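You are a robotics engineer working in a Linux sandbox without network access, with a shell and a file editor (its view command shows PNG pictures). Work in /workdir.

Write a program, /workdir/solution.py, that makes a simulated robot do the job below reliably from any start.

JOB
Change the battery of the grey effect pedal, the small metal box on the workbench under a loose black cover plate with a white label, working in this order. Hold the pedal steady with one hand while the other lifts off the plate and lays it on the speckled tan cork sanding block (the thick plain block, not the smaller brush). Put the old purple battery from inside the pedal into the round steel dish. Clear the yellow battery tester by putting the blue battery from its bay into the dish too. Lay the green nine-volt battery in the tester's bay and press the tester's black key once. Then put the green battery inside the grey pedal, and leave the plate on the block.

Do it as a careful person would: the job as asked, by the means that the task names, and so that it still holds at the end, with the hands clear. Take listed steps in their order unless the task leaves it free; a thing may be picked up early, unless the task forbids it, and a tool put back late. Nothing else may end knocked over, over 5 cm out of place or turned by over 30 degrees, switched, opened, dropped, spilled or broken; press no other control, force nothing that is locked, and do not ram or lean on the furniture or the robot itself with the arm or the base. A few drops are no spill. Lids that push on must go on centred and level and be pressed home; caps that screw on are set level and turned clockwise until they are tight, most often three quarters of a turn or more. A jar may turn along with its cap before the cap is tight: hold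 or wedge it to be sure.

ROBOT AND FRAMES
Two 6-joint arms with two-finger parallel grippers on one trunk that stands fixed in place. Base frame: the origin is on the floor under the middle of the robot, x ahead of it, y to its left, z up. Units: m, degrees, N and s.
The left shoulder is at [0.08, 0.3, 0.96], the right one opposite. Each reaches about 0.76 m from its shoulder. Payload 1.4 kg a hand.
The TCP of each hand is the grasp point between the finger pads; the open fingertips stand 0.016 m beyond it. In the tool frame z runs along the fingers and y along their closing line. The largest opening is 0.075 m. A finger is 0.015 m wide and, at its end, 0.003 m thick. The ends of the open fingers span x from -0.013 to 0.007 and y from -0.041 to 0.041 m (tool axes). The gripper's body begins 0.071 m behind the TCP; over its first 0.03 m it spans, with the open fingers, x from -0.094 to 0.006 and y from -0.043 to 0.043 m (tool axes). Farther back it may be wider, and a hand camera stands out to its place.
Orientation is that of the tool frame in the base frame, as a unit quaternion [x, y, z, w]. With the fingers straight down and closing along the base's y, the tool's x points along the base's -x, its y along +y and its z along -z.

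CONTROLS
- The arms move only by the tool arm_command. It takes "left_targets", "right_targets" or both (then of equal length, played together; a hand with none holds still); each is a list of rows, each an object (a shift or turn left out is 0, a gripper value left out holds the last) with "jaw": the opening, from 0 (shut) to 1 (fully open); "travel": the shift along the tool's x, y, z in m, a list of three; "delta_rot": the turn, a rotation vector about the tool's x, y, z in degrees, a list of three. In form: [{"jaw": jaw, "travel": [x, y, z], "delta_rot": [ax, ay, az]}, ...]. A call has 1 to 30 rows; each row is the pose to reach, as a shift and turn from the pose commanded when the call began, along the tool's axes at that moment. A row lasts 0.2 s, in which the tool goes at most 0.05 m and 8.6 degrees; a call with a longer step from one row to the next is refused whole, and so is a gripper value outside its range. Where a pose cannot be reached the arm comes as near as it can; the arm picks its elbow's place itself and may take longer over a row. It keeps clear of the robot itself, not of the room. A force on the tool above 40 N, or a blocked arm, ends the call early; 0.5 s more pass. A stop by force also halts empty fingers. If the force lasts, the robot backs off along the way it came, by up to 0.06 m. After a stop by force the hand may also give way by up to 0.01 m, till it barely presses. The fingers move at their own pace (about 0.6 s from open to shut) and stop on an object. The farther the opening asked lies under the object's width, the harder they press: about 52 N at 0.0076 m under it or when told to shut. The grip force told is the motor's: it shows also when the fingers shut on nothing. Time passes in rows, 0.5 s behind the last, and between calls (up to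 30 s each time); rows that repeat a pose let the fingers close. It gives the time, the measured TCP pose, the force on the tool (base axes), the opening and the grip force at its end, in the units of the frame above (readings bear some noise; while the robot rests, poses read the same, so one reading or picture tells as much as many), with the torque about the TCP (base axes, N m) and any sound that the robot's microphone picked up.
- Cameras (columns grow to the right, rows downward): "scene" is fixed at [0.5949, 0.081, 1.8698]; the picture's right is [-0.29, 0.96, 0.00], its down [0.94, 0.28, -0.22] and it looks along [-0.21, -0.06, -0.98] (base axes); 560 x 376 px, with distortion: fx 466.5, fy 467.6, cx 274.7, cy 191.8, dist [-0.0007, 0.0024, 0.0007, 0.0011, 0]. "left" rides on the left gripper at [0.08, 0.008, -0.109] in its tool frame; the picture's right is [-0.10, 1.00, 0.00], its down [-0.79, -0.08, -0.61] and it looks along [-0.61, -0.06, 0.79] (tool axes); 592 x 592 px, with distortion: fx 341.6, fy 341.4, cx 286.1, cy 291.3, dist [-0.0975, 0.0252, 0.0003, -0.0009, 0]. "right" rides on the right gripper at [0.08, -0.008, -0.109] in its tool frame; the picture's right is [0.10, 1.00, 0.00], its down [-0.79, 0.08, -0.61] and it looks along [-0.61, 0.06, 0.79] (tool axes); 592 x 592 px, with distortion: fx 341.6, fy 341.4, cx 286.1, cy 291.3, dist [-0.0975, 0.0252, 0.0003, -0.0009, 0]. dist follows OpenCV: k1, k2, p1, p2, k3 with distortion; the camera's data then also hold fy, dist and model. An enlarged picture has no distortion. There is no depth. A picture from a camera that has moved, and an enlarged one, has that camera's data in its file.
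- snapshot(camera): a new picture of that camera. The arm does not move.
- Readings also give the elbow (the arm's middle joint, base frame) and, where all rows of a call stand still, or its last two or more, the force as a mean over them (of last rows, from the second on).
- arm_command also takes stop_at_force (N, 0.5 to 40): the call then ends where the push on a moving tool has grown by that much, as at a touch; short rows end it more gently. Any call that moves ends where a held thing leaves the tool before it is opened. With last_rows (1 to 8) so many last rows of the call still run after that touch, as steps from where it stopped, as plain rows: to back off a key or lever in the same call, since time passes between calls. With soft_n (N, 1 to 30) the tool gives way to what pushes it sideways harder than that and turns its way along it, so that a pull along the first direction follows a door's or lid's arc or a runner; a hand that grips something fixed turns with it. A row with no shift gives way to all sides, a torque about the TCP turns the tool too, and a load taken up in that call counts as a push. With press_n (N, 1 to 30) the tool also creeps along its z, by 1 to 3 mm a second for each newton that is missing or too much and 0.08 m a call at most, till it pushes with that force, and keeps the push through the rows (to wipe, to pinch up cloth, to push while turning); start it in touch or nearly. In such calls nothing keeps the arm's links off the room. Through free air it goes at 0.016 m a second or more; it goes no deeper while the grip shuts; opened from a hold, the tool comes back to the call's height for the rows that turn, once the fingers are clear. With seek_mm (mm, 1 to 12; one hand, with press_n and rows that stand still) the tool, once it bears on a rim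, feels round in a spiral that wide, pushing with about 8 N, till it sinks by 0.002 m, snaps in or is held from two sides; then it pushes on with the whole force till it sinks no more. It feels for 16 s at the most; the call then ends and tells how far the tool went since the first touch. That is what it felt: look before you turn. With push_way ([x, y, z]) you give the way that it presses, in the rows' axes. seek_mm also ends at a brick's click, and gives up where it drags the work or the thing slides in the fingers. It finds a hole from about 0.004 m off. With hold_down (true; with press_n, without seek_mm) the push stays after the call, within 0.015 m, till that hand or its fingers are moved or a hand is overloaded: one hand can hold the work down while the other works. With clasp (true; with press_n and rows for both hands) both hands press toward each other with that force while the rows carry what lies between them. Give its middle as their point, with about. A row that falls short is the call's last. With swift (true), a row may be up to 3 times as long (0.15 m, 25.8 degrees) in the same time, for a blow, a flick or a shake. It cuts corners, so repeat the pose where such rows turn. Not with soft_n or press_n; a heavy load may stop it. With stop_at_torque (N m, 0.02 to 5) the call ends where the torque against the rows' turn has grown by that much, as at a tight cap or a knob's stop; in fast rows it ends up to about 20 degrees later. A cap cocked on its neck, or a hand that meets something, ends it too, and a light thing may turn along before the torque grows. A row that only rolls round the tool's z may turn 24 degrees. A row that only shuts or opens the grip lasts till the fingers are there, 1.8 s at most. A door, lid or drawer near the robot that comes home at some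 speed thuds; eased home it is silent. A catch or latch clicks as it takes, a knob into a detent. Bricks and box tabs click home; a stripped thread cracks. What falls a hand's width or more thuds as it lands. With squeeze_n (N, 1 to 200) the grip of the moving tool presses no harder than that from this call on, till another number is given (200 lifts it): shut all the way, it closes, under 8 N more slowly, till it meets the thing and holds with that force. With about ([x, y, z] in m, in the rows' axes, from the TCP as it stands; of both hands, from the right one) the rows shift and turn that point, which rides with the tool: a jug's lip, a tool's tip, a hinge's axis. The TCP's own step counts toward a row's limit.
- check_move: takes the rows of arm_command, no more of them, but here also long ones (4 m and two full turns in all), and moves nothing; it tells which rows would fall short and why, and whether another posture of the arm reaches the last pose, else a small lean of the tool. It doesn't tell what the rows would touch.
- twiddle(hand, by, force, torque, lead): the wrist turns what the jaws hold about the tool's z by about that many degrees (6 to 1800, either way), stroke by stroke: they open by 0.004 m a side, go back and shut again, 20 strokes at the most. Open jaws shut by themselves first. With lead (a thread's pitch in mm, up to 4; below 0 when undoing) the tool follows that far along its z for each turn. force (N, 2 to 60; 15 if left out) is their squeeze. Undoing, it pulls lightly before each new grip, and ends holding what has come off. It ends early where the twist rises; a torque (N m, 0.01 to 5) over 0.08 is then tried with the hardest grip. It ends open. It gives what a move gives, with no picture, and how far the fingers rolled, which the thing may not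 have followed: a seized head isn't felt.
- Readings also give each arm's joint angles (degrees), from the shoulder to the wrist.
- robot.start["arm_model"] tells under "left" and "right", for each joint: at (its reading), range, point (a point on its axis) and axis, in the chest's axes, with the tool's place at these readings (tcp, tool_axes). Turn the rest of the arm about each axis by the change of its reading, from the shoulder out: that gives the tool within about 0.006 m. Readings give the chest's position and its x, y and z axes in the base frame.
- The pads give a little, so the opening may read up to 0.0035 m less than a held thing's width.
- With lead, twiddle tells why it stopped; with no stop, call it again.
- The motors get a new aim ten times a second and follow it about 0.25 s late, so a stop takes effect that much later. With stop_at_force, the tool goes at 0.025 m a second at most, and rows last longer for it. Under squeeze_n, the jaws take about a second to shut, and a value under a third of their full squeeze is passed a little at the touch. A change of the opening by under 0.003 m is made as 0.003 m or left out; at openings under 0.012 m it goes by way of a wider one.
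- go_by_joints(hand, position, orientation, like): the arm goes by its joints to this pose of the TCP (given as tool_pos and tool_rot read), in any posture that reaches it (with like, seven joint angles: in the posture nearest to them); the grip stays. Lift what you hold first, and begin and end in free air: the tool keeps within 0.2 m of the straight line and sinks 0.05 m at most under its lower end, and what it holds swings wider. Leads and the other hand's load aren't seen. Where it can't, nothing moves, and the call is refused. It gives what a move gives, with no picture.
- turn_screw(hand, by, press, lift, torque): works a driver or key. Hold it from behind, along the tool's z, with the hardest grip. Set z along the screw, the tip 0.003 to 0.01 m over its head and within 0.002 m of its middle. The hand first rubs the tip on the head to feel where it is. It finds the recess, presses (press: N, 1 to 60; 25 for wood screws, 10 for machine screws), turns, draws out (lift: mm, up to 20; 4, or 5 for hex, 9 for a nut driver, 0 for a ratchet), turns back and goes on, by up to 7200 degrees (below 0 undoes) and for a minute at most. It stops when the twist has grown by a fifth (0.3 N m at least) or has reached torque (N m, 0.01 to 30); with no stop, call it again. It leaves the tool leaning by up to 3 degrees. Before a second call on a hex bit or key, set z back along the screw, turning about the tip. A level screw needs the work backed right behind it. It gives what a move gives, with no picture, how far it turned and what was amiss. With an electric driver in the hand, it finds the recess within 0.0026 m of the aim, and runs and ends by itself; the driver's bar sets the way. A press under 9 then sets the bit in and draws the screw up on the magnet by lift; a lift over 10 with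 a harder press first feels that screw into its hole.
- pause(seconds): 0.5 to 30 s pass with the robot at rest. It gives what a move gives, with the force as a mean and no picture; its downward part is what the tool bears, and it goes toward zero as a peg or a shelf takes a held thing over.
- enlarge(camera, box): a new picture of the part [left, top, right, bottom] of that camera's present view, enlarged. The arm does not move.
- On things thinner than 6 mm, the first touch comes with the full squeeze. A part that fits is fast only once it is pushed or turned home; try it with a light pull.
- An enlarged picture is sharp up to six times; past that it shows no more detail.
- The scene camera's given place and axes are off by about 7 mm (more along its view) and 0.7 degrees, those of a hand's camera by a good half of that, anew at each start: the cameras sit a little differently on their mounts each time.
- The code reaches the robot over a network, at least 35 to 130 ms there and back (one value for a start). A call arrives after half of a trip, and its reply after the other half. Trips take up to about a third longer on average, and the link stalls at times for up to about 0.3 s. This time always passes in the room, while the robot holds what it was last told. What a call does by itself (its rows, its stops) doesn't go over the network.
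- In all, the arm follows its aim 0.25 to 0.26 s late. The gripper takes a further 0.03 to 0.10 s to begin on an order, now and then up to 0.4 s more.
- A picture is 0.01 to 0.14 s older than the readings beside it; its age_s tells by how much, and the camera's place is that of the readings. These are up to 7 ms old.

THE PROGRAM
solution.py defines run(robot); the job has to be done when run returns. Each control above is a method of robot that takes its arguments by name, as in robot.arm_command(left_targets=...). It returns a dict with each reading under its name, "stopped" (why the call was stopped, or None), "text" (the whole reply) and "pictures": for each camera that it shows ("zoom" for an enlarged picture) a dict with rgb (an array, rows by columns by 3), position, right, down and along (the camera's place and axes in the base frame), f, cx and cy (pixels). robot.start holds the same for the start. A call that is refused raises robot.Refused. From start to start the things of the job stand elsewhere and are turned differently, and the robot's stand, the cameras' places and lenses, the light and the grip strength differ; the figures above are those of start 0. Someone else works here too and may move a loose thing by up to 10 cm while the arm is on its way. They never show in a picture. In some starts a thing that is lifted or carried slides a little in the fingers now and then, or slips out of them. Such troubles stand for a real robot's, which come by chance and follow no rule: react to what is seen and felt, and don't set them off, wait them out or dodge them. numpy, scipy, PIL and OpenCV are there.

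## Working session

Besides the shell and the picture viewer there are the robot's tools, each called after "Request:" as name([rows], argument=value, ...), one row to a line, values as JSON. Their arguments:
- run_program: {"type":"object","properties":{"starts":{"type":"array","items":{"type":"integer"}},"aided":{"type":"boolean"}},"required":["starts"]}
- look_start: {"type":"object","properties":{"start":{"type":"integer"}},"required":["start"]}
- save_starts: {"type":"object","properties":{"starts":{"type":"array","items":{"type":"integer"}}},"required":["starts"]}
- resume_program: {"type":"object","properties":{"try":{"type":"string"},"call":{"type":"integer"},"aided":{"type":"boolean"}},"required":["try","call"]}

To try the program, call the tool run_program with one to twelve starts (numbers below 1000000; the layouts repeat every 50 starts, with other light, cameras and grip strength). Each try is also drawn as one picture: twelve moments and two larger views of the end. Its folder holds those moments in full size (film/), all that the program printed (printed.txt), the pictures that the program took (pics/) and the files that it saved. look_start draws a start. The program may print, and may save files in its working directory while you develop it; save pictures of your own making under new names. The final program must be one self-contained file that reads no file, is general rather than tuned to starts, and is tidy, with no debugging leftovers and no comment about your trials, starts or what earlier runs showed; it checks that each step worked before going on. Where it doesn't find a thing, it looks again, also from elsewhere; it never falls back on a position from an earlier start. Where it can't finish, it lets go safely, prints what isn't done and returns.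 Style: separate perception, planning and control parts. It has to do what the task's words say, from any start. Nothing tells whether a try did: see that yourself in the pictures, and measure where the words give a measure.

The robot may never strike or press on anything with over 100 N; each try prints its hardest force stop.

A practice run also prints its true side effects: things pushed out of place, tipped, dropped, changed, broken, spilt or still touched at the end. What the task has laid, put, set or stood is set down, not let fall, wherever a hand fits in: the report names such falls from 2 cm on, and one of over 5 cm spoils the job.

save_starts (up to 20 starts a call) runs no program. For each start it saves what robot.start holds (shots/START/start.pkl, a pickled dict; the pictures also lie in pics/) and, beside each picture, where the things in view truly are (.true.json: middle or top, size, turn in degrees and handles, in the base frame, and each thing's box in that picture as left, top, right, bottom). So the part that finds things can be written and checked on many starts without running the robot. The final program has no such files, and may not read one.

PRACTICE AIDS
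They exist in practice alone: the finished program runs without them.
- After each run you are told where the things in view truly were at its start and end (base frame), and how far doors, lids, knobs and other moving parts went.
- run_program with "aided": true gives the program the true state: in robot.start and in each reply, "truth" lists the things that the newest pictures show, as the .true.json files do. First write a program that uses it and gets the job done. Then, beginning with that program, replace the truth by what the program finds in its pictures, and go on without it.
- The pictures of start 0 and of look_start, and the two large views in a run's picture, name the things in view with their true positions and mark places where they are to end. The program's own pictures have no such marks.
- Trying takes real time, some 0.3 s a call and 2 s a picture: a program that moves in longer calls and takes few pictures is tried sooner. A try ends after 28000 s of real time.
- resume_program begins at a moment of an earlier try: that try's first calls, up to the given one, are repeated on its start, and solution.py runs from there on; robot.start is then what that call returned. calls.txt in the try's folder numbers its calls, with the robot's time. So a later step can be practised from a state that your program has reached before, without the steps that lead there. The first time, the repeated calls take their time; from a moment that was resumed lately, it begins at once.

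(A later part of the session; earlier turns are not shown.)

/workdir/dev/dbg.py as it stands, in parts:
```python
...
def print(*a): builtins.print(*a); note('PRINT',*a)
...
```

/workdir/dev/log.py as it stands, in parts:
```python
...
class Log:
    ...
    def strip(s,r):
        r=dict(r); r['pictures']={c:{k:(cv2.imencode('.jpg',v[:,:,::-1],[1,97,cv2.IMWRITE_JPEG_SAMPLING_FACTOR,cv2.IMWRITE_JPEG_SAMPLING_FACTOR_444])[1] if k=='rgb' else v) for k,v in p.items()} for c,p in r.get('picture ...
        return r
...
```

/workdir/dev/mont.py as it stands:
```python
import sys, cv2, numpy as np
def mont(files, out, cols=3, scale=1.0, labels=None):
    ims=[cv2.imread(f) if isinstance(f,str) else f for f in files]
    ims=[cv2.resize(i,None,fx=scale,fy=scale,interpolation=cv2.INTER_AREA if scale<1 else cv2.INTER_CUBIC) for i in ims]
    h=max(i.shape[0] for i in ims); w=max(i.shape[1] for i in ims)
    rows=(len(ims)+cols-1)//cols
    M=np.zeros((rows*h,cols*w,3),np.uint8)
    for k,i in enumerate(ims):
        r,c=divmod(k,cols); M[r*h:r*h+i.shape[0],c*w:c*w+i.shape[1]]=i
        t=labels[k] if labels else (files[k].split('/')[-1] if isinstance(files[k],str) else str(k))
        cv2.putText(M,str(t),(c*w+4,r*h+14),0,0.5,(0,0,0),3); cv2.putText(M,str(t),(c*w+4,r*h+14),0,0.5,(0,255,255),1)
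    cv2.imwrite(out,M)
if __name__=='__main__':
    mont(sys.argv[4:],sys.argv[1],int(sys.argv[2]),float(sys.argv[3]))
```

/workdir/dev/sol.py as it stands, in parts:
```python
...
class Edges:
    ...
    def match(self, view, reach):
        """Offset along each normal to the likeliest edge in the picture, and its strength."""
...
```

Request:
run_program(starts=[39,4,35,12,31,50,51,53,56], aided=true)

```text
start 39: the program ran to its end; ended at 484 s after 251 calls; force stops 0; side effects: none; picture: runs/028_start39/film.png
truly, at the start (base frame, m): grey effect pedal middle [0.52, -0.07, 0.904], turned 0.0 degrees; pedal base plate middle [0.495, -0.064, 0.929], turned 0.0 degrees; sanding block middle [0.44, 0.051, 0.895], turned 75.0 degrees; old nine-volt battery middle [0.548, -0.071, 0.904], turned -90.0 degrees; steel parts dish middle [0.6, 0.1, 0.901], turned -90.0 degrees; blue nine-volt battery middle [0.552, -0.225, 0.902], turned -90.0 degrees; green nine-volt battery middle [0.475, -0.144, 0.888], turned 179.0 degrees; tester bay top [0.552, -0.223, 0.894], turned -90.0 degrees; battery test key middle [0.552, -0.285, 0.909], slid to -0.0 (shut 0.0, open 0.002); battery tester middle [0.57, -0.25, 0.893], turned -90.0 degrees; grey pedal jack middle [0.496, -0.109, 0.902], turned to 0.0 degrees (shut 0.0, open 8.0); volume pot middle [0.725, 0.27, 0.903], turned -90.0 degrees; pot holding block middle [0.725, 0.255, 0.895], turned -90.0 degrees; red hookup wire middle [0.725, 0.238, 0.908], turned -90.0 degrees
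truly, at the end (base frame, m): grey effect pedal middle [0.519, -0.071, 0.904], turned 1.0 degrees; pedal base plate middle [0.443, 0.049, 0.911], turned -105.0 degrees; sanding block middle [0.444, 0.057, 0.895], turned 74.0 degrees; old nine-volt battery middle [0.585, 0.085, 0.902], turned -151.0 degrees; steel parts dish middle [0.6, 0.1, 0.901], turned -90.0 degrees; blue nine-volt battery middle [0.584, 0.119, 0.902], turned -150.0 degrees; green nine-volt battery middle [0.549, -0.071, 0.904], turned -84.0 degrees; tester bay top [0.555, -0.226, 0.894], turned -90.0 degrees; battery test key middle [0.554, -0.287, 0.909], slid to -0.0 (shut 0.0, open 0.002); battery tester middle [0.572, -0.252, 0.893], turned -90.0 degrees; grey pedal jack middle [0.496, -0.11, 0.902], turned to 0.0 degrees (shut 0.0, open 8.0)
truly, parts that move: battery test key slides from 0 (shut) to 2 (open) mm: -0 at the start, -0 to 2 on the way, -0 at the end; grey pedal jack turns from 0 (shut) to 8 (open) degrees: 0 at the start, 0 to 0 on the way, 0 at the end
Trying again: the green battery is not where it was.
The battery is changed.
real time 798

start 4: the program ran to its end; ended at 428 s after 200 calls; force stops 0; side effects: none; picture: runs/028_start4/film.png
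truly, at the start (base frame, m): grey effect pedal middle [0.52, -0.07, 0.904], turned 0.0 degrees; pedal base plate middle [0.495, -0.064, 0.929], turned 0.0 degrees; sanding block middle [0.44, 0.068, 0.895], turned -122.0 degrees; old nine-volt battery middle [0.548, -0.071, 0.904], turned -90.0 degrees; steel parts dish middle [0.591, 0.1, 0.901], turned -83.0 degrees; blue nine-volt battery middle [0.552, -0.225, 0.902], turned -90.0 degrees; green nine-volt battery middle [0.485, -0.183, 0.888], turned 0.0 degrees; tester bay top [0.552, -0.223, 0.894], turned -90.0 degrees; battery test key middle [0.552, -0.285, 0.909], slid to -0.0 (shut 0.0, open 0.002); grey pedal jack middle [0.496, -0.109, 0.902], turned to 0.0 degrees (shut 0.0, open 8.0); battery tester middle [0.57, -0.25, 0.893], turned -90.0 degrees
truly, at the end (base frame, m): grey effect pedal middle [0.52, -0.071, 0.904], turned 1.0 degrees; pedal base plate middle [0.445, 0.063, 0.911], turned -31.0 degrees; sanding block middle [0.44, 0.068, 0.895], turned -122.0 degrees; old nine-volt battery middle [0.572, 0.082, 0.902], turned -152.0 degrees; steel parts dish middle [0.591, 0.1, 0.901], turned -83.0 degrees; blue nine-volt battery middle [0.611, 0.116, 0.902], turned -31.0 degrees; green nine-volt battery middle [0.548, -0.069, 0.904], turned -91.0 degrees; tester bay top [0.554, -0.224, 0.894], turned -90.0 degrees; battery test key middle [0.554, -0.285, 0.909], slid to -0.0 (shut 0.0, open 0.002); battery tester middle [0.571, -0.25, 0.893], turned -90.0 degrees; grey pedal jack middle [0.496, -0.109, 0.902], turned to 0.0 degrees (shut 0.0, open 8.0)
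truly, parts that move: battery test key slides from 0 (shut) to 2 (open) mm: -0 at the start, -0 to 2 on the way, -0 at the end; grey pedal jack turns from 0 (shut) to 8 (open) degrees: 0 at the start, 0 to 0 on the way, 0 at the end
Trying again: the blue battery is not where it was.
The battery is changed.
real time 801

start 35: the program ran to its end; ended at 433 s after 221 calls; force stops 0; side effects: none; picture: runs/028_start35/film.png
truly, at the start (base frame, m): grey effect pedal middle [0.52, -0.02, 0.904], turned 0.0 degrees; pedal base plate middle [0.495, -0.014, 0.929], turned 0.0 degrees; sanding block middle [0.478, 0.258, 0.895], turned 88.0 degrees; old nine-volt battery middle [0.548, -0.021, 0.904], turned -90.0 degrees; steel parts dish middle [0.6, 0.15, 0.901], turned -90.0 degrees; blue nine-volt battery middle [0.552, -0.175, 0.902], turned -90.0 degrees; green nine-volt battery middle [0.407, -0.166, 0.888], turned 103.0 degrees; tester bay top [0.552, -0.173, 0.894], turned -90.0 degrees; battery test key middle [0.552, -0.235, 0.909], slid to -0.0 (shut 0.0, open 0.002); battery tester middle [0.57, -0.2, 0.893], turned -90.0 degrees; grey pedal jack middle [0.496, -0.059, 0.902], turned to 0.0 degrees (shut 0.0, open 8.0); pot holding block middle [0.725, 0.305, 0.895], turned -90.0 degrees; desoldering wick middle [0.741, 0.164, 0.884], turned -20.0 degrees; top bench drawer middle [0.585, -0.62, 0.76], slid to 0.0 (shut 0.0, open 0.36)
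truly, at the end (base frame, m): grey effect pedal middle [0.521, -0.02, 0.904], turned 0.0 degrees; pedal base plate middle [0.481, 0.257, 0.911], turned -92.0 degrees; sanding block middle [0.478, 0.258, 0.895], turned 88.0 degrees; old nine-volt battery middle [0.606, 0.124, 0.902], turned 1.0 degrees; steel parts dish middle [0.6, 0.15, 0.901], turned -90.0 degrees; blue nine-volt battery middle [0.602, 0.175, 0.902], turned 1.0 degrees; green nine-volt battery middle [0.554, -0.019, 0.904], turned -92.0 degrees; tester bay top [0.557, -0.173, 0.894], turned -89.0 degrees; battery test key middle [0.558, -0.235, 0.909], slid to -0.0 (shut 0.0, open 0.002); battery tester middle [0.575, -0.199, 0.893], turned -89.0 degrees; grey pedal jack middle [0.497, -0.058, 0.902], turned to 0.0 degrees (shut 0.0, open 8.0)
truly, parts that move: battery test key slides from 0 (shut) to 2 (open) mm: -0 at the start, -0 to 2 on the way, -0 at the end; grey pedal jack turns from 0 (shut) to 8 (open) degrees: 0 at the start, 0 to 0 on the way, 0 at the end; top bench drawer slides from 0 (shut) to 360 (open) mm: 0 at the start, 0 to 0 on the way, 0 at the end
The battery is changed.
real time 751

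start 12: the program ran to its end; ended at 565 s after 276 calls; force stops 0; side effects: none; picture: runs/028_start12/film.png
truly, at the start (base frame, m): grey effect pedal middle [0.47, 0.03, 0.904], turned 0.0 degrees; pedal base plate middle [0.445, 0.036, 0.929], turned 0.0 degrees; sanding block middle [0.397, 0.188, 0.895], turned 53.0 degrees; old nine-volt battery middle [0.498, 0.029, 0.904], turned -90.0 degrees; steel parts dish middle [0.55, 0.2, 0.901], turned -90.0 degrees; blue nine-volt battery middle [0.502, -0.125, 0.902], turned -90.0 degrees; green nine-volt battery middle [0.454, -0.076, 0.888], turned 90.0 degrees; tester bay top [0.502, -0.123, 0.894], turned -90.0 degrees; battery test key middle [0.502, -0.185, 0.909], slid to -0.0 (shut 0.0, open 0.002); battery tester middle [0.52, -0.15, 0.893], turned -90.0 degrees; desoldering wick middle [0.691, 0.214, 0.884], turned -20.0 degrees; top bench drawer middle [0.535, -0.57, 0.76], slid to 0.0 (shut 0.0, open 0.36); red plectrum middle [0.664, 0.145, 0.881], turned -60.0 degrees; blue plectrum middle [0.66, 0.109, 0.881], turned 10.0 degrees; spare guitar neck middle [0.678, -0.409, 0.89], turned -90.0 degrees; scorched soldering board middle [0.715, 0.365, 0.883], turned -90.0 degrees
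truly, at the end (base frame, m): grey effect pedal middle [0.47, 0.03, 0.904], turned 0.0 degrees; pedal base plate middle [0.398, 0.189, 0.911], turned 54.0 degrees; old nine-volt battery middle [0.535, 0.181, 0.902], turned -30.0 degrees; steel parts dish middle [0.55, 0.2, 0.901], turned -90.0 degrees; blue nine-volt battery middle [0.569, 0.218, 0.902], turned -30.0 degrees; green nine-volt battery middle [0.499, 0.028, 0.904], turned -89.0 degrees; tester bay top [0.502, -0.123, 0.894], turned -90.0 degrees; battery test key middle [0.501, -0.184, 0.909], slid to -0.0 (shut 0.0, open 0.002); battery tester middle [0.519, -0.149, 0.893], turned -90.0 degrees; grey pedal jack middle [0.446, -0.009, 0.902], turned to 0.0 degrees (shut 0.0, open 8.0); volume pot middle [0.675, 0.37, 0.903], turned -90.0 degrees; red hookup wire middle [0.675, 0.338, 0.908], turned -90.0 degrees; pot holding block middle [0.675, 0.355, 0.895], turned -90.0 degrees
truly, parts that move: battery test key slides from 0 (shut) to 2 (open) mm: -0 at the start, -0 to 2 on the way, -0 at the end; top bench drawer slides from 0 (shut) to 360 (open) mm: 0 at the start, 0 to 0 on the way, 0 at the end; second bench drawer slides from 0 (shut) to 360 (open) mm: 0 at the start, 0 to 0 on the way, 0 at the end; grey pedal jack turns from 0 (shut) to 8 (open) degrees: 0 at the start, 0 to 0 on the way, 0 at the end
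Trying again: the right arm does not reach there.
Trying again: the blue battery is not where it was.
The battery is changed.
real time 831

start 31: the program ran to its end; ended at 409 s after 202 calls; force stops 0; side effects: none; picture: runs/028_start31/film.png
truly, at the start (base frame, m): grey effect pedal middle [0.52, 0.03, 0.904], turned 0.0 degrees; pedal base plate middle [0.495, 0.036, 0.929], turned 0.0 degrees; sanding block middle [0.433, 0.127, 0.895], turned 1.0 degrees; old nine-volt battery middle [0.548, 0.029, 0.904], turned -90.0 degrees; steel parts dish middle [0.6, 0.2, 0.901], turned -90.0 degrees; blue nine-volt battery middle [0.552, -0.125, 0.902], turned -90.0 degrees; green nine-volt battery middle [0.425, -0.063, 0.888], turned -65.0 degrees; tester bay top [0.552, -0.123, 0.894], turned -90.0 degrees; battery test key middle [0.552, -0.185, 0.909], slid to -0.0 (shut 0.0, open 0.002); battery tester middle [0.57, -0.15, 0.893], turned -90.0 degrees; top bench drawer middle [0.585, -0.57, 0.76], slid to 0.0 (shut 0.0, open 0.36); desoldering wick middle [0.741, 0.214, 0.884], turned -20.0 degrees; red plectrum middle [0.714, 0.145, 0.881], turned -60.0 degrees; spare guitar neck middle [0.728, -0.409, 0.89], turned -90.0 degrees; blue plectrum middle [0.71, 0.109, 0.881], turned 10.0 degrees
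truly, at the end (base frame, m): grey effect pedal middle [0.52, 0.03, 0.904], turned 1.0 degrees; pedal base plate middle [0.439, 0.128, 0.911], turned 1.0 degrees; sanding block middle [0.433, 0.127, 0.895], turned 1.0 degrees; old nine-volt battery middle [0.603, 0.174, 0.902], turned -1.0 degrees; steel parts dish middle [0.6, 0.2, 0.901], turned -90.0 degrees; blue nine-volt battery middle [0.601, 0.226, 0.902], turned -1.0 degrees; green nine-volt battery middle [0.553, 0.034, 0.904], turned -79.0 degrees; tester bay top [0.554, -0.124, 0.894], turned -90.0 degrees; battery test key middle [0.553, -0.185, 0.909], slid to -0.0 (shut 0.0, open 0.002); battery tester middle [0.571, -0.15, 0.893], turned -90.0 degrees; grey pedal jack middle [0.497, -0.009, 0.902], turned to -0.0 degrees (shut 0.0, open 8.0)
truly, parts that move: battery test key slides from 0 (shut) to 2 (open) mm: -0 at the start, -0 to 2 on the way, -0 at the end; top bench drawer slides from 0 (shut) to 360 (open) mm: 0 at the start, 0 to 0 on the way, 0 at the end; grey pedal jack turns from 0 (shut) to 8 (open) degrees: 0 at the start, 0 to 0 on the way, -0 at the end
The battery is changed.
real time 725

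start 50: the program ran to its end; ended at 451 s after 215 calls; force stops 0; side effects: none; picture: runs/028_start50/film.png
truly, at the start (base frame, m): grey effect pedal middle [0.52, 0.03, 0.904], turned 0.0 degrees; pedal base plate middle [0.495, 0.036, 0.929], turned 0.0 degrees; sanding block middle [0.441, 0.136, 0.895], turned -158.0 degrees; old nine-volt battery middle [0.548, 0.029, 0.904], turned -90.0 degrees; steel parts dish middle [0.6, 0.2, 0.901], turned -90.0 degrees; blue nine-volt battery middle [0.552, -0.125, 0.902], turned -90.0 degrees; green nine-volt battery middle [0.449, -0.07, 0.888], turned 104.0 degrees; tester bay top [0.552, -0.123, 0.894], turned -90.0 degrees; battery test key middle [0.552, -0.185, 0.909], slid to -0.0 (shut 0.0, open 0.002); battery tester middle [0.57, -0.15, 0.893], turned -90.0 degrees; top bench drawer middle [0.585, -0.57, 0.76], slid to 0.0 (shut 0.0, open 0.36); pot holding block middle [0.725, 0.355, 0.895], turned -90.0 degrees; volume pot middle [0.725, 0.37, 0.903], turned -90.0 degrees; desoldering wick middle [0.741, 0.214, 0.884], turned -20.0 degrees; red plectrum middle [0.714, 0.145, 0.881], turned -60.0 degrees; spare guitar neck middle [0.728, -0.409, 0.89], turned -90.0 degrees
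truly, at the end (base frame, m): grey effect pedal middle [0.52, 0.029, 0.904], turned 0.0 degrees; pedal base plate middle [0.444, 0.137, 0.911], turned 22.0 degrees; old nine-volt battery middle [0.583, 0.182, 0.902], turned -29.0 degrees; steel parts dish middle [0.6, 0.2, 0.901], turned -90.0 degrees; blue nine-volt battery middle [0.619, 0.22, 0.902], turned -31.0 degrees; green nine-volt battery middle [0.549, 0.03, 0.904], turned -89.0 degrees; tester bay top [0.554, -0.124, 0.894], turned -90.0 degrees; battery test key middle [0.553, -0.185, 0.909], slid to -0.0 (shut 0.0, open 0.002); battery tester middle [0.571, -0.15, 0.893], turned -90.0 degrees; grey pedal jack middle [0.496, -0.01, 0.902], turned to 0.0 degrees (shut 0.0, open 8.0)
truly, parts that move: battery test key slides from 0 (shut) to 2 (open) mm: -0 at the start, -0 to 2 on the way, -0 at the end; top bench drawer slides from 0 (shut) to 360 (open) mm: 0 at the start, 0 to 0 on the way, 0 at the end; grey pedal jack turns from 0 (shut) to 8 (open) degrees: 0 at the start, 0 to 0 on the way, 0 at the end
Trying again: the green battery is not where it was.
The battery is changed.
real time 795

start 51: the program ran to its end; ended at 716 s after 273 calls; force stops 0; side effects: none; picture: runs/028_start51/film.png
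truly, at the start (base frame, m): grey effect pedal middle [0.52, 0.03, 0.904], turned 0.0 degrees; pedal base plate middle [0.495, 0.036, 0.929], turned 0.0 degrees; sanding block middle [0.443, 0.144, 0.895], turned -88.0 degrees; old nine-volt battery middle [0.548, 0.029, 0.904], turned -90.0 degrees; steel parts dish middle [0.599, 0.186, 0.901], turned 175.0 degrees; blue nine-volt battery middle [0.552, -0.125, 0.902], turned -90.0 degrees; green nine-volt battery middle [0.444, -0.04, 0.888], turned 23.0 degrees; tester bay top [0.552, -0.123, 0.894], turned -90.0 degrees; battery test key middle [0.552, -0.185, 0.909], slid to -0.0 (shut 0.0, open 0.002); battery tester middle [0.57, -0.15, 0.893], turned -90.0 degrees; grey pedal jack middle [0.496, -0.009, 0.902], turned to 0.0 degrees (shut 0.0, open 8.0); top bench drawer middle [0.585, -0.57, 0.76], slid to 0.0 (shut 0.0, open 0.36); pot holding block middle [0.725, 0.355, 0.895], turned -90.0 degrees; volume pot middle [0.725, 0.37, 0.903], turned -90.0 degrees; desoldering wick middle [0.741, 0.214, 0.884], turned -20.0 degrees; red plectrum middle [0.714, 0.145, 0.881], turned -60.0 degrees
truly, at the end (base frame, m): grey effect pedal middle [0.587, -0.011, 0.904], turned -8.0 degrees; pedal base plate middle [0.444, 0.144, 0.911], turned -87.0 degrees; sanding block middle [0.443, 0.144, 0.895], turned -88.0 degrees; old nine-volt battery middle [0.628, 0.184, 0.902], turned -90.0 degrees; steel parts dish middle [0.599, 0.186, 0.901], turned 175.0 degrees; blue nine-volt battery middle [0.583, 0.203, 0.902], turned -120.0 degrees; green nine-volt battery middle [0.549, -0.125, 0.907], turned -87.0 degrees; tester bay top [0.554, -0.125, 0.894], turned -90.0 degrees; battery test key middle [0.554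, -0.186, 0.909], slid to -0.0 (shut 0.0, open 0.002); battery tester middle [0.572, -0.151, 0.893], turned -90.0 degrees; grey pedal jack middle [0.557, -0.046, 0.902], turned to 0.0 degrees (shut 0.0, open 8.0)
truly, parts that move: battery test key slides from 0 (shut) to 2 (open) mm: -0 at the start, -0 to 2 on the way, -0 at the end; grey pedal jack turns from 0 (shut) to 8 (open) degrees: 0 at the start, 0 to 0 on the way, 0 at the end; top bench drawer slides from 0 (shut) to 360 (open) mm: 0 at the start, 0 to 0 on the way, 0 at the end
Trying again: the block is not where it was.
Trying again: the green battery is not where it was.
Trying again: the green battery is not where it was.
Trying again: the green battery is not where it was.
Trying again: the green battery is not where it was.
Trying again: the green battery is not where it was.
Trying again: the green battery is not where it was.
Trying again: the green battery is not where it was.
Trying again: the green battery is not where it was.
Trying again: the green battery is not where it was.
Stopping: the green battery is not where it was.
Not done: put the green battery into the pedal; check the result
real time 1066

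start 53: the program ran to its end; ended at 460 s after 223 calls; force stops 0; side effects: none; picture: runs/028_start53/film.png
truly, at the start (base frame, m): grey effect pedal middle [0.52, 0.03, 0.904], turned 0.0 degrees; pedal base plate middle [0.495, 0.036, 0.929], turned 0.0 degrees; sanding block middle [0.474, 0.165, 0.895], turned -94.0 degrees; old nine-volt battery middle [0.548, 0.029, 0.904], turned -90.0 degrees; steel parts dish middle [0.6, 0.2, 0.901], turned -90.0 degrees; blue nine-volt battery middle [0.552, -0.125, 0.902], turned -90.0 degrees; green nine-volt battery middle [0.423, -0.05, 0.888], turned -5.0 degrees; tester bay top [0.552, -0.123, 0.894], turned -90.0 degrees; battery test key middle [0.552, -0.185, 0.909], slid to -0.0 (shut 0.0, open 0.002); battery tester middle [0.57, -0.15, 0.893], turned -90.0 degrees; top bench drawer middle [0.585, -0.57, 0.76], slid to 0.0 (shut 0.0, open 0.36); desoldering wick middle [0.741, 0.214, 0.884], turned -20.0 degrees; red plectrum middle [0.714, 0.145, 0.881], turned -60.0 degrees; spare guitar neck middle [0.728, -0.409, 0.89], turned -90.0 degrees; blue plectrum middle [0.71, 0.109, 0.881], turned 10.0 degrees
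truly, at the end (base frame, m): grey effect pedal middle [0.52, 0.028, 0.904], turned 0.0 degrees; pedal base plate middle [0.479, 0.156, 0.911], turned -65.0 degrees; sanding block middle [0.475, 0.155, 0.895], turned -96.0 degrees; old nine-volt battery middle [0.636, 0.228, 0.902], turned -31.0 degrees; steel parts dish middle [0.614, 0.212, 0.901], turned -97.0 degrees; blue nine-volt battery middle [0.599, 0.194, 0.902], turned -31.0 degrees; green nine-volt battery middle [0.55, 0.029, 0.904], turned -90.0 degrees; tester bay top [0.555, -0.126, 0.894], turned -89.0 degrees; battery test key middle [0.556, -0.187, 0.909], slid to -0.0 (shut 0.0, open 0.002); battery tester middle [0.573, -0.152, 0.893], turned -89.0 degrees; grey pedal jack middle [0.496, -0.01, 0.902], turned to 0.0 degrees (shut 0.0, open 8.0)
truly, parts that move: battery test key slides from 0 (shut) to 2 (open) mm: -0 at the start, -0 to 2 on the way, -0 at the end; top bench drawer slides from 0 (shut) to 360 (open) mm: 0 at the start, 0 to 0 on the way, 0 at the end; grey pedal jack turns from 0 (shut) to 8 (open) degrees: 0 at the start, 0 to 0 on the way, 0 at the end
Trying again: the block is not where it was.
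The battery is changed.
real time 787

start 56: the program ran to its end; ended at 493 s after 258 calls; force stops 0; side effects: none; picture: runs/028_start56/film.png
truly, at the start (base frame, m): grey effect pedal middle [0.52, 0.03, 0.904], turned 0.0 degrees; pedal base plate middle [0.495, 0.036, 0.929], turned 0.0 degrees; sanding block middle [0.433, 0.164, 0.895], turned 70.0 degrees; old nine-volt battery middle [0.548, 0.029, 0.904], turned -90.0 degrees; steel parts dish middle [0.6, 0.2, 0.901], turned -90.0 degrees; blue nine-volt battery middle [0.552, -0.125, 0.902], turned -90.0 degrees; green nine-volt battery middle [0.465, -0.08, 0.888], turned -35.0 degrees; tester bay top [0.552, -0.123, 0.894], turned -90.0 degrees; battery test key middle [0.552, -0.185, 0.909], slid to -0.0 (shut 0.0, open 0.002); battery tester middle [0.57, -0.15, 0.893], turned -90.0 degrees; top bench drawer middle [0.585, -0.57, 0.76], slid to 0.0 (shut 0.0, open 0.36); pot holding block middle [0.725, 0.355, 0.895], turned -90.0 degrees; red hookup wire middle [0.725, 0.338, 0.908], turned -90.0 degrees; volume pot middle [0.725, 0.37, 0.903], turned -90.0 degrees; desoldering wick middle [0.741, 0.214, 0.884], turned -20.0 degrees; red plectrum middle [0.714, 0.145, 0.881], turned -60.0 degrees
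truly, at the end (base frame, m): grey effect pedal middle [0.52, 0.029, 0.904], turned 0.0 degrees; pedal base plate middle [0.436, 0.165, 0.911], turned 70.0 degrees; sanding block middle [0.433, 0.164, 0.895], turned 70.0 degrees; old nine-volt battery middle [0.604, 0.175, 0.902], turned -1.0 degrees; steel parts dish middle [0.6, 0.2, 0.901], turned -90.0 degrees; blue nine-volt battery middle [0.605, 0.225, 0.902], turned 0.0 degrees; green nine-volt battery middle [0.547, 0.029, 0.904], turned -80.0 degrees; tester bay top [0.554, -0.124, 0.894], turned -90.0 degrees; battery test key middle [0.554, -0.185, 0.909], slid to -0.0 (shut 0.0, open 0.002); battery tester middle [0.572, -0.15, 0.893], turned -90.0 degrees; grey pedal jack middle [0.496, -0.01, 0.902], turned to 0.0 degrees (shut 0.0, open 8.0)
truly, parts that move: battery test key slides from 0 (shut) to 2 (open) mm: -0 at the start, -0 to 2 on the way, -0 at the end; top bench drawer slides from 0 (shut) to 360 (open) mm: 0 at the start, 0 to 0 on the way, 0 at the end; grey pedal jack turns from 0 (shut) to 8 (open) degrees: 0 at the start, 0 to 0 on the way, 0 at the end
Trying again: the purple battery slipped out of the left hand.
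Trying again: the purple battery slipped out of the left hand.
The battery is changed.
real time 826
```

```bash
cd /workdir/runs; cat ../dev/fn.sh; grep -n "MOVE\|PRINT\|INSPECT\| plan \| approach" 028_start51/trace.txt | cut -c1-220
```

```text
f () 
{ 
    grep -v "^   #" $1/trace.txt | sed -n "$2" | python3 -c "
import sys,re
keep=sys.argv[1].split(',')
for l in sys.stdin:
    l=l.rstrip()
    if l.startswith(('  look','  survey')):
        h=re.match(r'  (look #\d+ \w+ \S+ corr \[.*?\]|survey #\d+ \S+)',l); parts=[p for p in l[h.end():].strip().split(' | ') if p[:3] in keep]; l=re.sub(r'\s+',' ',h.group(1)+' '+' | '.join(parts))
    print(l[:200])" $3
}
13:MOVE plate
14:INSPECT plate
18:INSPECT pedal
23: approach right pedal cost 2.39 at [576.9  -9.  934.9] yaw 54 pitch 45 roll 0 open 22
33: approach left plate cost 1.42 at [442.7  32.3 936.8] yaw -0 pitch 35 roll 0 open 75
63: approach left block cost 0.05 at [442.6 198.7 917.9] yaw -86 pitch 33 roll 2 open 75
71:PRINT Trying again: the block is not where it was.
74:MOVE plate
77: approach left block cost 1.43 at [442.  205.6 917. ] yaw -86 pitch 51 roll 3 open 75
100:INSPECT plate
104:MOVE purple battery
105:INSPECT purple battery
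112: plan 0.5s ('left purple battery cost 4.07 at [548.5  26.7 921.8] yaw -1 pitch 35 roll -0 open 53', '->', 'dish', '')
114: approach left purple battery cost 4.07 at [548.5  26.7 921.8] yaw -1 pitch 35 roll -0 open 53
158: approach left dish cost 0.00 at [622.6 185.7 920.9] yaw 0 pitch 37 roll 0 open 52
170:INSPECT purple battery
173:MOVE blue battery
174:INSPECT blue battery
178: plan 2.3s ('right blue battery cost 2.68 at [ 554.1 -125.   923.6] yaw 0 pitch 30 roll 0 open 68', '->', 'bench', (np.float64(0.2982937693595886), array([ 0.5, -0.1]), 240))
180: approach right blue battery cost 2.68 at [ 554.1 -125.   923.6] yaw 0 pitch 30 roll 0 open 68
195: approach right bench cost 0.36 at [472.5 -98.5 908.4] yaw -29 pitch 22 roll -1 open 52
207:INSPECT blue battery
210: plan 0.4s ('left blue battery cost 0.66 at [466.6 -97.3 902.8] yaw -29 pitch 35 roll -0 open 68', '->', 'dish', '')
212: approach left blue battery cost 0.66 at [466.6 -97.3 902.8] yaw -29 pitch 35 roll -0 open 68
225: approach left dish cost 0.20 at [577.8 206.5 912.8] yaw -29 pitch 35 roll 0 open 52
237:INSPECT blue battery
240:MOVE green battery
241:INSPECT green battery
245: plan 2.6s ('right green battery cost 3.28 at [450.3 -46.7 905.8] yaw 103 pitch 35 roll 0 open 68', '->', 'tester', '')
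247: approach right green battery cost 3.28 at [450.3 -46.7 905.8] yaw 103 pitch 35 roll 0 open 68
263: approach right tester cost 0.90 at [ 552.8 -122.7  925. ] yaw -1 pitch 34 roll -6 open 52
279:INSPECT green battery
283: approach right tester cost 0.71 at [ 555.3 -186.9  928.2] yaw 15 pitch 25 roll 0 open 0
295:MOVE green battery
296:INSPECT green battery
299: plan 2.0s ('right green battery cost 7.91 at [ 550.1 -123.8  922.9] yaw 1 pitch 40 roll -0 open 68', '->', 'pedal', '')
301: approach right green battery cost 7.91 at [ 550.1 -123.8  922.9] yaw 1 pitch 40 roll -0 open 68
304:PRINT Trying again: the green battery is not where it was.
307:MOVE green battery
308:INSPECT green battery
311: plan 1.4s ('right green battery cost 10.42 at [ 550.1 -123.9  922.9] yaw 2 pitch 40 roll -0 open 68', '->', 'pedal', '')
312: approach right green battery cost 10.42 at [ 550.1 -123.9  922.9] yaw 2 pitch 40 roll -0 open 68
315:PRINT Trying again: the green battery is not where it was.
318:MOVE green battery
319:INSPECT green battery
322: plan 2.0s ('right green battery cost 12.92 at [ 548.3 -124.1  921.8] yaw 2 pitch 50 roll -0 open 68', '->', 'pedal', '')
323: approach right green battery cost 12.92 at [ 548.3 -124.1  921.8] yaw 2 pitch 50 roll -0 open 68
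328:PRINT Trying again: the green battery is not where it was.
332:MOVE green battery
333:INSPECT green battery
336: plan 2.3s ('right green battery cost 14.95 at [ 549.5 -123.9  922.9] yaw 1 pitch 40 roll 0 open 68', '->', 'pedal', '')
337: approach right green battery cost 14.95 at [ 549.5 -123.9  922.9] yaw 1 pitch 40 roll 0 open 68
340:PRINT Trying again: the green battery is not where it was.
343:MOVE green battery
344:INSPECT green battery
347: plan 2.5s ('right green battery cost 9.79 at [ 551.7 -123.6  923.6] yaw 2 pitch 30 roll -0 open 68', '->', 'bench', (np.float64(0.2666666666666666), array([ 0.5, -0.1]), 270))
348: approach right green battery cost 9.79 at [ 551.7 -123.6  923.6] yaw 2 pitch 30 roll -0 open 68
357:PRINT Trying again: the green battery is not where it was.
361:MOVE green battery
362:INSPECT green battery
365: plan 2.4s ('right green battery cost 18.45 at [ 547.  -124.4  921. ] yaw 2 pitch 55 roll 0 open 68', '->', 'pedal', '')
366: approach right green battery cost 18.45 at [ 547.  -124.4  921. ] yaw 2 pitch 55 roll 0 open 68
369:PRINT Trying again: the green battery is not where it was.
372:MOVE green battery
373:INSPECT green battery
376: plan 2.4s ('right green battery cost 12.97 at [ 551.5 -123.9  923.6] yaw 2 pitch 30 roll 0 open 68', '->', 'bench', (np.float64(0.2666666666666666), array([ 0.5, -0. ]), 270))
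377: approach right green battery cost 12.97 at [ 551.5 -123.9  923.6] yaw 2 pitch 30 roll 0 open 68
380:PRINT Trying again: the green battery is not where it was.
383:MOVE green battery
384:INSPECT green battery
387: plan 2.1s ('right green battery cost 19.85 at [ 552.4 -125.6  924.5] yaw 1 pitch 26 roll -1 open 68', '->', 'pedal', '')
388: approach right green battery cost 19.85 at [ 552.4 -125.6  924.5] yaw 1 pitch 26 roll -1 open 68
399:PRINT Trying again: the green battery is not where it was.
403:MOVE green battery
404:INSPECT green battery
407: plan 2.1s ('right green battery cost 20.90 at [ 555.5 -121.1  921. ] yaw 2 pitch 55 roll -0 open 68', '->', 'pedal', '')
408: approach right green battery cost 20.90 at [ 555.5 -121.1  921. ] yaw 2 pitch 55 roll -0 open 68
411:PRINT Trying again: the green battery is not where it was.
412:PRINT Stopping: the green battery is not where it was.
414:PRINT Not done: put the green battery into the pedal; check the result
```

View /workdir/runs/028_start51/film.png

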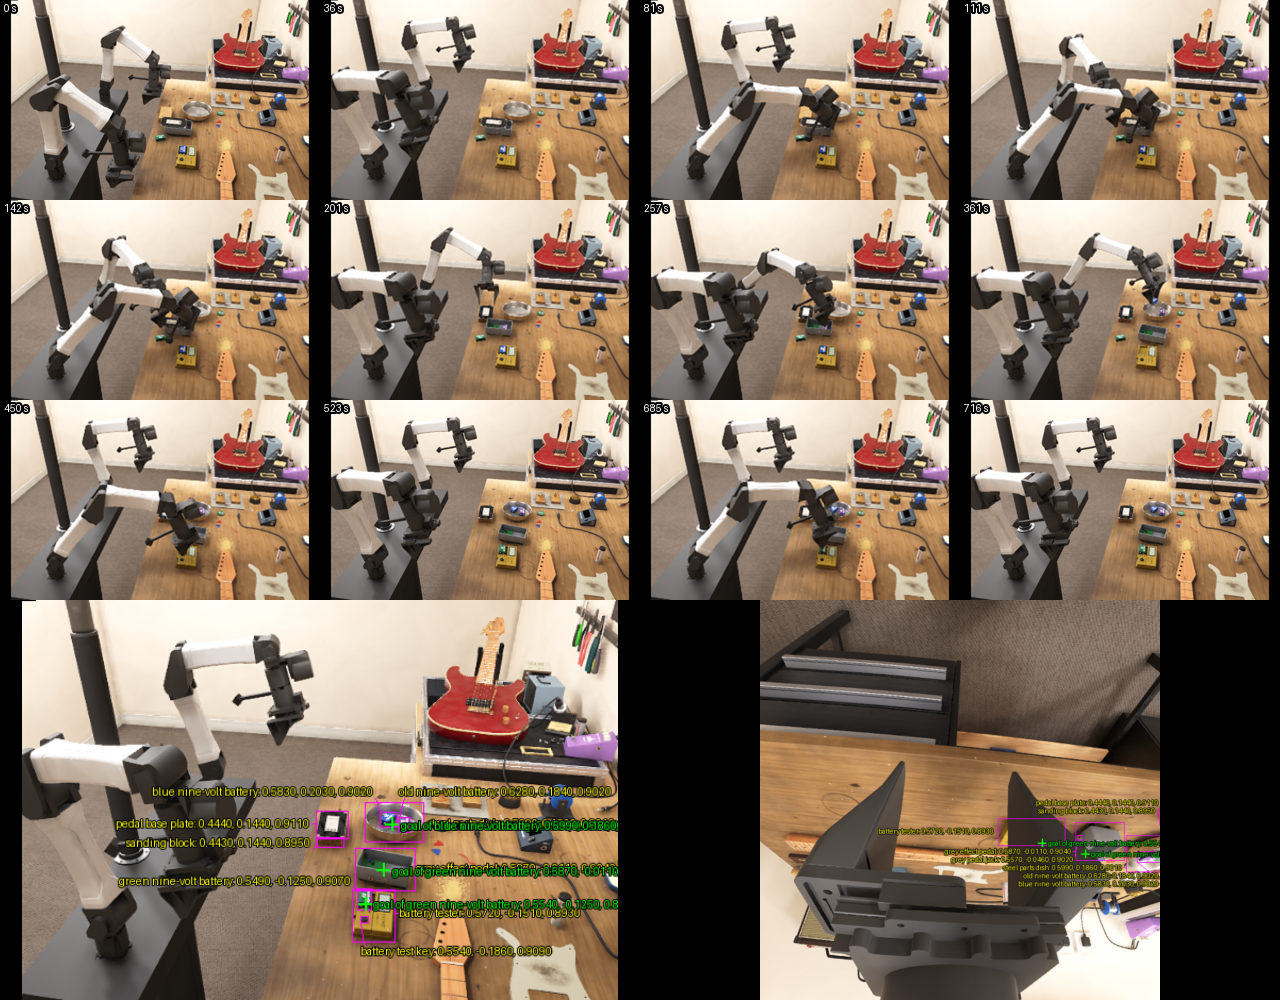

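```bash
cd /workdir/runs; sed -n '240,330p' 028_start51/trace.txt | python3 -c "
import sys,re
for l in sys.stdin:
    l=l.rstrip()
    if l.startswith(('  look','  survey')):
        h=re.match(r'  (look #\d+ \w+ \S+ corr \[.*?\]|survey #\d+ \S+)',l); parts=[p for p in l[h.end():].strip().split(' | ') if p[:3] in ('gre','tes','ped')]; l=re.sub(r'\s+',' ',h.group(1)+' '+' | '.join(parts))
    print(l[:220])"; tail -1 028_start51/trace.txt
```

```text
MOVE green battery
INSPECT green battery
   #169 t=381 left rows=18  [ 270.2  342.8 1058. ] w=52.0 g=0 F= [ 1.  -0.5  1.7]
   #170 t=386 right rows=20  [440.7 -54.2 991.8] w=51.7 g=0 F= [-0.2 -1.1  0.4]
look #171 right 2.8s/m17 corr [ 1. -0.3 0.5 0.2 0.2 -0.1] ped? 0.21/104 e[-61.9 38.9 -0. ]8 | tes 0.87/220 e[ 2.8 -0. 0. ]-0 | gre 0.96/50 e[ 5.1 -1.5 0.5]-0
 plan 2.6s ('right green battery cost 3.28 at [450.3 -46.7 905.8] yaw 103 pitch 35 roll 0 open 68', '->', 'tester', '')
   #172 t=392 right rows=1 jaw=68.0 [440.8 -54.  991.6] w=67.7 g=0 F= [-1.8 -1.9 -1.4]
 approach right green battery cost 3.28 at [450.3 -46.7 905.8] yaw 103 pitch 35 roll 0 open 68
   #173 t=397 right rows=18  [448.7 -54.2 949.9] w=67.7 g=0 F= [-1.5 -0.4 -0.5]
look #174 right 3.8s/m16 corr [-0.1 -1.3 0.3 -0.8 -0. 0.6] ped? 0.12/193 e[-61.9 38.9 -0. ]8 | gre 0.90/50 e[ 4.7 -0.6 0.5]-0
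   #175 t=402 right rows=2  [446.5 -53.5 941.3] w=67.7 g=0 F= [1.6 0.5 1.8]
look #176 right 4.3s/m17 corr [ 0.2 0.1 0.3 -0.1 -0.1 0. ] ped? 0.14/194 e[-61.9 38.9 -0. ]8 | gre 0.90/50 e[ 4.8 -0.2 0.5]-0
  steer miss [-0.2  1.   3.6 -0. ] angle 0.4
   #177 t=408 right rows=8  [446.4 -52.  916.8] w=67.7 g=0 F= [ 0.9 -0.1  0.5]
  lowered; off by [0.2 0.7 3. ] () {'slack': inf}
look #178 right 3.0s/m24 corr [ 0.3 -1. -0.3 0.1 -0.2 -0.1] ped? 0.06/152 e[-61.9 38.9 -0. ]8 | gre 0.82/50 e[4.9 0.6 0.5]0
  steer miss [ 0.2  1.1 -2.7  0.8] angle 1.0
   #179 t=413 right rows=5  [445.6 -51.4 900. ] w=67.7 g=0 F= [ 1.5 -0.3  1.9]
  lowered; off by [-0.2 -0.3 -0. ] (0.0, np.float64(0.0026666666688496634)) {}
   #180 t=415 right rows=1 jaw=0.0 [445.4 -51.  899.6] w=47.0 g=55 F= [-0.2 -0.2  0.9]
   #181 t=417 right rows=9  [444.9 -50.5 952.3] w=47.0 g=55 F= [-5.  -1.1 -2.7]
look #182 right 3.1s/m14 corr [ 0.4 -0.8 -0.2 -0.1 0.4 -0.2] ped? 0.85/108 e[-61.9 38.9 -0. ]8 | gre* 0.80/37 e[4.4 1.2 0.9]-3
     grip [ 6.  -0.5 16.2]  yaw 102 pitch 35 roll 1 load tilt [0.4 0.7]
 approach right tester cost 0.90 at [ 552.8 -122.7  925. ] yaw -1 pitch 34 roll -6 open 52
   #183 t=427 right rows=27  [ 547.6 -126.9  959.5] w=47.0 g=55 F= [-2.5 -0.7 -0.2]
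look #184 right 2.1s/m41 corr [-3.2 3.9 -0.1 0.2 0.1 -0.3] ped? 0.23/88 e[-61.9 38.9 -0. ]8 | tes 0.87/202 e[ 3.4 -0.7 0. ]0 | gre* 0.72/37 e[ 9. -0.9 -2.2]-3
     grip [ 6.2 -0.2 16.7]  yaw -1 pitch 37 roll -5 load tilt [5.2 1.6]
   #185 t=430 right rows=4  [ 550.3 -132.1  931.8] w=47.0 g=55 F= [-6.3 -2.8 -1.7]
look #186 right 0.6s/m40 corr [-0.5 0. -0.2 0. 0.2 -0.1] ped? 0.08/88 e[-61.9 38.9 -0. ]8 | tes 0.86/86 e[ 3.7 -0.7 0. ]0 | gre* 0.80/36 e[ 8.4 -0.6 -1.2]-3
     grip [ 6.5 -0.2 16.6]  yaw -1 pitch 33 roll -6 load tilt [6.6 0.2]
  steer miss [-0.3  2.9  3.5  0.2] angle 0.9
   #187 t=432 right rows=2  [ 553.6 -132.3  933.4] w=47.0 g=55 F= [-4.1 -0.4 -0.8]
look #188 right 0.8s/m40 corr [ 0.2 0.1 0.3 -0. 0.1 -0. ] ped? 0.09/63 e[-61.9 38.9 -0. ]8 | tes 0.87/89 e[ 3.6 -0.8 0. ]0 | gre* 0.84/37 e[ 9.1 -0.7 -2.1]-3
     grip [ 6.5 -0.2 16.7]  yaw -1 pitch 34 roll -6 load tilt [6.7 0.6]
  steer miss [-0.4 -0.7  1.4  0.4] angle 0.6
   #189 t=435 right rows=5  [ 553.2 -132.   916.9] w=47.0 g=55 F= [4.5 2.4 1.1]
  lowered; off by [0.4 0.6 2.1] (np.float64(0.0), 0.003) {}
   #190 t=436 right rows=3 jaw=52.0 [ 553.2 -131.5  917. ] w=52.1 g=0 F= [-0.2  0.4 -0.2]
   #191 t=437 right rows=2  [ 553.7 -132.4  926.3] w=52.1 g=0 F= [-2.7 -1.3 -2. ]
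INSPECT green battery
   #192 t=439 right rows=6  [ 526.  -138.3  993.7] w=52.1 g=0 F= [-0.4  0.2 -2.5]
look #193 right 5.9s/m35 corr [ 0.4 -1.1 -0.4 0.3 -0.5 0.1] ped 0.88/240 e[ 3.2 -1.2 -0. ]0 | tes 0.89/220 e[ 3.3 -0.5 0. ]-0 | gre 0.74/24 e[ 6.8 1.1 -4.5]-2
   #194 t=446 right rows=1 jaw=0.0 [ 525.3 -138.9  994.5] w=0.0 g=41 F= [ 0.3  0.8 -1.7]
 approach right tester cost 0.71 at [ 555.3 -186.9  928.2] yaw 15 pitch 25 roll 0 open 0
   #195 t=448 right rows=4  [ 553.7 -191.8  954.5] w=0.0 g=40 F= [-11.   -2.2  -4.2]
look #196 right 0.9s/m34 corr [-0.3 -0.6 -1.2 -0.1 -0.2 -0. ] ped 0.86/220 e[ 3.3 -0.9 -0. ]0 | tes 0.84/234 e[ 3.3 -0.6 0. ]-0 | gre? 0.54/23 e[ 6.8 1.1 -4.5]-2
   #197 t=450 right rows=4  [ 553.3 -190.3  935.4] w=0.0 g=40 F= [-2.7 -0.4  0.4]
look #198 right 0.9s/m34 corr [-0.2 -0. -0.6 -0. -0.1 -0.1] ped 0.84/214 e[ 3.3 -0.9 -0. ]1 | tes 0.82/214 e[ 3.4 -0.6 0. ]-0 | gre? 0.41/23 e[ 6.8 1.1 -4.5]-2
  steer miss [-0.7 -0.3 -4.6  0. ] angle 0.6
   #199 t=452 right rows=2  [ 553.  -191.2  932.9] w=0.0 g=40 F= [-2.4 -0.4  0.3]
look #200 right 0.9s/m34 corr [ 0.1 0.2 -0. 0. -0.1 -0. ] ped 0.84/211 e[ 3.2 -1. -0. ]1 | tes 0.82/213 e[ 3.4 -0.6 0. ]-0 | gre? 0.41/23 e[ 6.8 1.1 -4.5]-2
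  steer miss [-0.1  0.1 -1.9  0.2] angle 0.3
   #201 t=455 right rows=6  [ 552.4 -192.   918.4] w=0.0 g=40 F= [4.7 0.8 4.7] heard=click
  lowered; off by [-0.5 -0.7 -3.3] (0.012, inf) {}
   #202 t=456 right rows=3  [ 552.6 -191.9  936.4] w=0.0 g=40 F= [-4.1 -0.2 -2.8]
MOVE green battery
INSPECT green battery
   #203 t=458 right rows=6  [ 522.6 -138.1  994. ] w=0.0 g=40 F= [ 2.4 -0.3 -0.1]
look #204 right 4.2s/m33 corr [ 1. -1.4 1.1 0.1 0.1 -0.1] ped 0.87/265 e[ 3. -1. -0.]0 | tes 0.88/220 e[ 3.4 -0.2 0. ]-0 | gre 0.21/17 e[ 6.8 1.3 -4.5]-2
 plan 2.0s ('right green battery cost 7.91 at [ 550.1 -123.8  922.9] yaw 1 pitch 40 roll -0 open 68', '->', 'pedal', '')
   #205 t=466 right rows=1 jaw=68.0 [ 522.5 -138.2  994.4] w=68.4 g=0 F= [2.9 1.3 0.2]
 approach right green battery cost 7.91 at [ 550.1 -123.8  922.9] yaw 1 pitch 40 roll -0 open 68
   #206 t=467 right rows=4  [ 549.9 -131.2  947.4] w=68.4 g=0 F= [6.1 1.9 0.6]
look #207 right 3.9s/m59 corr [-0.8 -0.4 1.2 0. 0.2 0.1] ped 0.87/207 e[ 3.4 -0.8 -0. ]1 | tes 0.82/220 e[ 3.3 -0.2 0. ]-0 | gre 0.92/50 e[ 5.2 -0.6 -2.4]-2
PRINT Trying again: the green battery is not where it was.
   #208 t=476 right rows=20  [ 268.4 -330.2 1049.8] w=68.4 g=0 F= [1.9 1.4 1.6]
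survey #209 2.0s ped 0.86/245 e[ 3.4 -0.8 -0. ]1 | tes 0.81/198 e[ 3.3 -0.2 0. ]-0 | gre 0.94/39 e[ 5.2 -0.6 -2.4]-2
MOVE green battery
INSPECT green battery
   #210 t=482 right rows=19  [ 520.8 -137.5  995.7] w=68.4 g=0 F= [-2.1 -0.8 -0.9]
look #211 right 3.1s/m34 corr [ 0.7 -0. -0.5 0. -0.1 -0. ] ped 0.85/236 e[ 3.1 -1. -0. ]0 | tes 0.89/220 e[ 3.4 -0.4 0. ]-0 | gre 0.76/24 e[ 6.8 1.3 -4.5]-1
 plan 1.4s ('right green battery cost 10.42 at [ 550.1 -123.9  922.9] yaw 2 pitch 40 roll -0 open 68', '->', 'pedal', '')
 approach right green battery cost 10.42 at [ 550.1 -123.9  922.9] yaw 2 pitch 40 roll -0 open 68
   #212 t=488 right rows=4  [ 548.8 -130.2  944.4] w=68.4 g=0 F= [8.  3.  1.7]
look #213 right 4.1s/m60 corr [-0.7 -0.1 0.4 -0.2 0.2 0. ] ped 0.83/202 e[ 3.4 -0.9 -0. ]0 | tes 0.80/185 e[ 3.4 -0.4 0. ]0 | gre? 0.36/50 e[-1.9 -1.3 0. ]-3
PRINT Trying again: the green battery is not where it was.
   #214 t=498 right rows=22  [ 266.  -332.9 1052.4] w=68.4 g=0 F= [2.3 0.5 2. ]
survey #215 1.9s ped 0.86/245 e[ 3.4 -0.9 -0. ]0 | tes 0.81/198 e[ 3.4 -0.4 0. ]0 | gre 0.77/42 e[-1.9 -1.3 0. ]-3
MOVE green battery
INSPECT green battery
   #216 t=504 right rows=19  [ 523.7 -135.2 1007.2] w=68.4 g=0 F= [2.  0.2 3.5]
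look #217 right 2.8s/m25 corr [ 0.4 0.3 -1.5 0.2 -0.2 0. ] ped 0.89/220 e[ 3.2 -1.3 -0. ]0 | tes 0.88/220 e[ 3.5 -0.2 0. ]-0 | gre 0.89/24 e[ 7. 1.1 -4.5]-1
 plan 2.0s ('right green battery cost 12.92 at [ 548.3 -124.1  921.8] yaw 2 pitch 50 roll -0 open 68', '->', 'pedal', '')
 approach right green battery cost 12.92 at [ 548.3 -124.1  921.8] yaw 2 pitch 50 roll -0 open 68
   #218 t=511 right rows=6  [ 544.1 -132.6  933.9] w=68.4 g=0 F= [ 1.8 -0.9 -2.6]
look #219 right 0.8s/m72 corr [-0.4 -0.6 1.2 -0.2 0.1 -0.1] ped 0.71/171 e[ 3.2 -0.8 -0. ]1 | tes 0.69/185 e[2.4 0.2 0. ]-0 | gre 0.68/34 e[ 8.2 0.3 -4.5]-1
   #220 t=513 right rows=3  [ 548.1 -131.5  915.1] w=68.4 g=0 F= [-3.8 -2.1 -0.4]
look #221 right 3.6s/m72 corr [ 0.1 0.6 -0.1 -0. 0. 0.1] ped 0.55/100 e[ 3.2 -1.3 -0. ]0 | tes? 0.46/175 e[2.4 0.2 0. ]-0 | gre? 0.41/45 e[ 8.2 0.3 -4.5]-1
PRINT Trying again: the green battery is not where it was.
   #222 t=518 right rows=2  [ 550.3 -130.7  920.2] w=68.4 g=0 F= [-1.8 -2.  -1.5]
   #223 t=523 right rows=21  [ 265.2 -332.5 1052.8] w=68.4 g=0 F= [2.5 1.2 1.7]
TRUTH ped [587. -11. 904.] yaw -8.0 tilt 0; pla [444. 144. 911.] yaw -87.0 tilt 0; blo [443. 144. 895.] yaw -88.0 tilt 0; pur [628. 184. 902.] yaw -90.0 tilt 0; dis [599. 186. 901.] yaw 175.0 tilt 0; blu [583. 203. 902.] yaw -120.0 tilt 0; gre [ 549. -125.  907.] yaw -87.0 tilt 21; tes [ 572. -151.  893.] yaw -90.0 tilt 0;
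```

```bash
cd /workdir/runs/028_start51; python3 ../../dev/mont.py ../../view/a.png 3 0.6 v176_right.jpg v178_right.jpg v182_right.jpg v186_right.jpg v188_right.jpg v193_right.jpg; grep -n "mount" trace.txt
```

```text
7:  mount left True [  74.4    9.8 -105.8] 0.9240851406764601
11:  mount right True [  78.3  -10.6 -111. ] 0.8046897443650142
```

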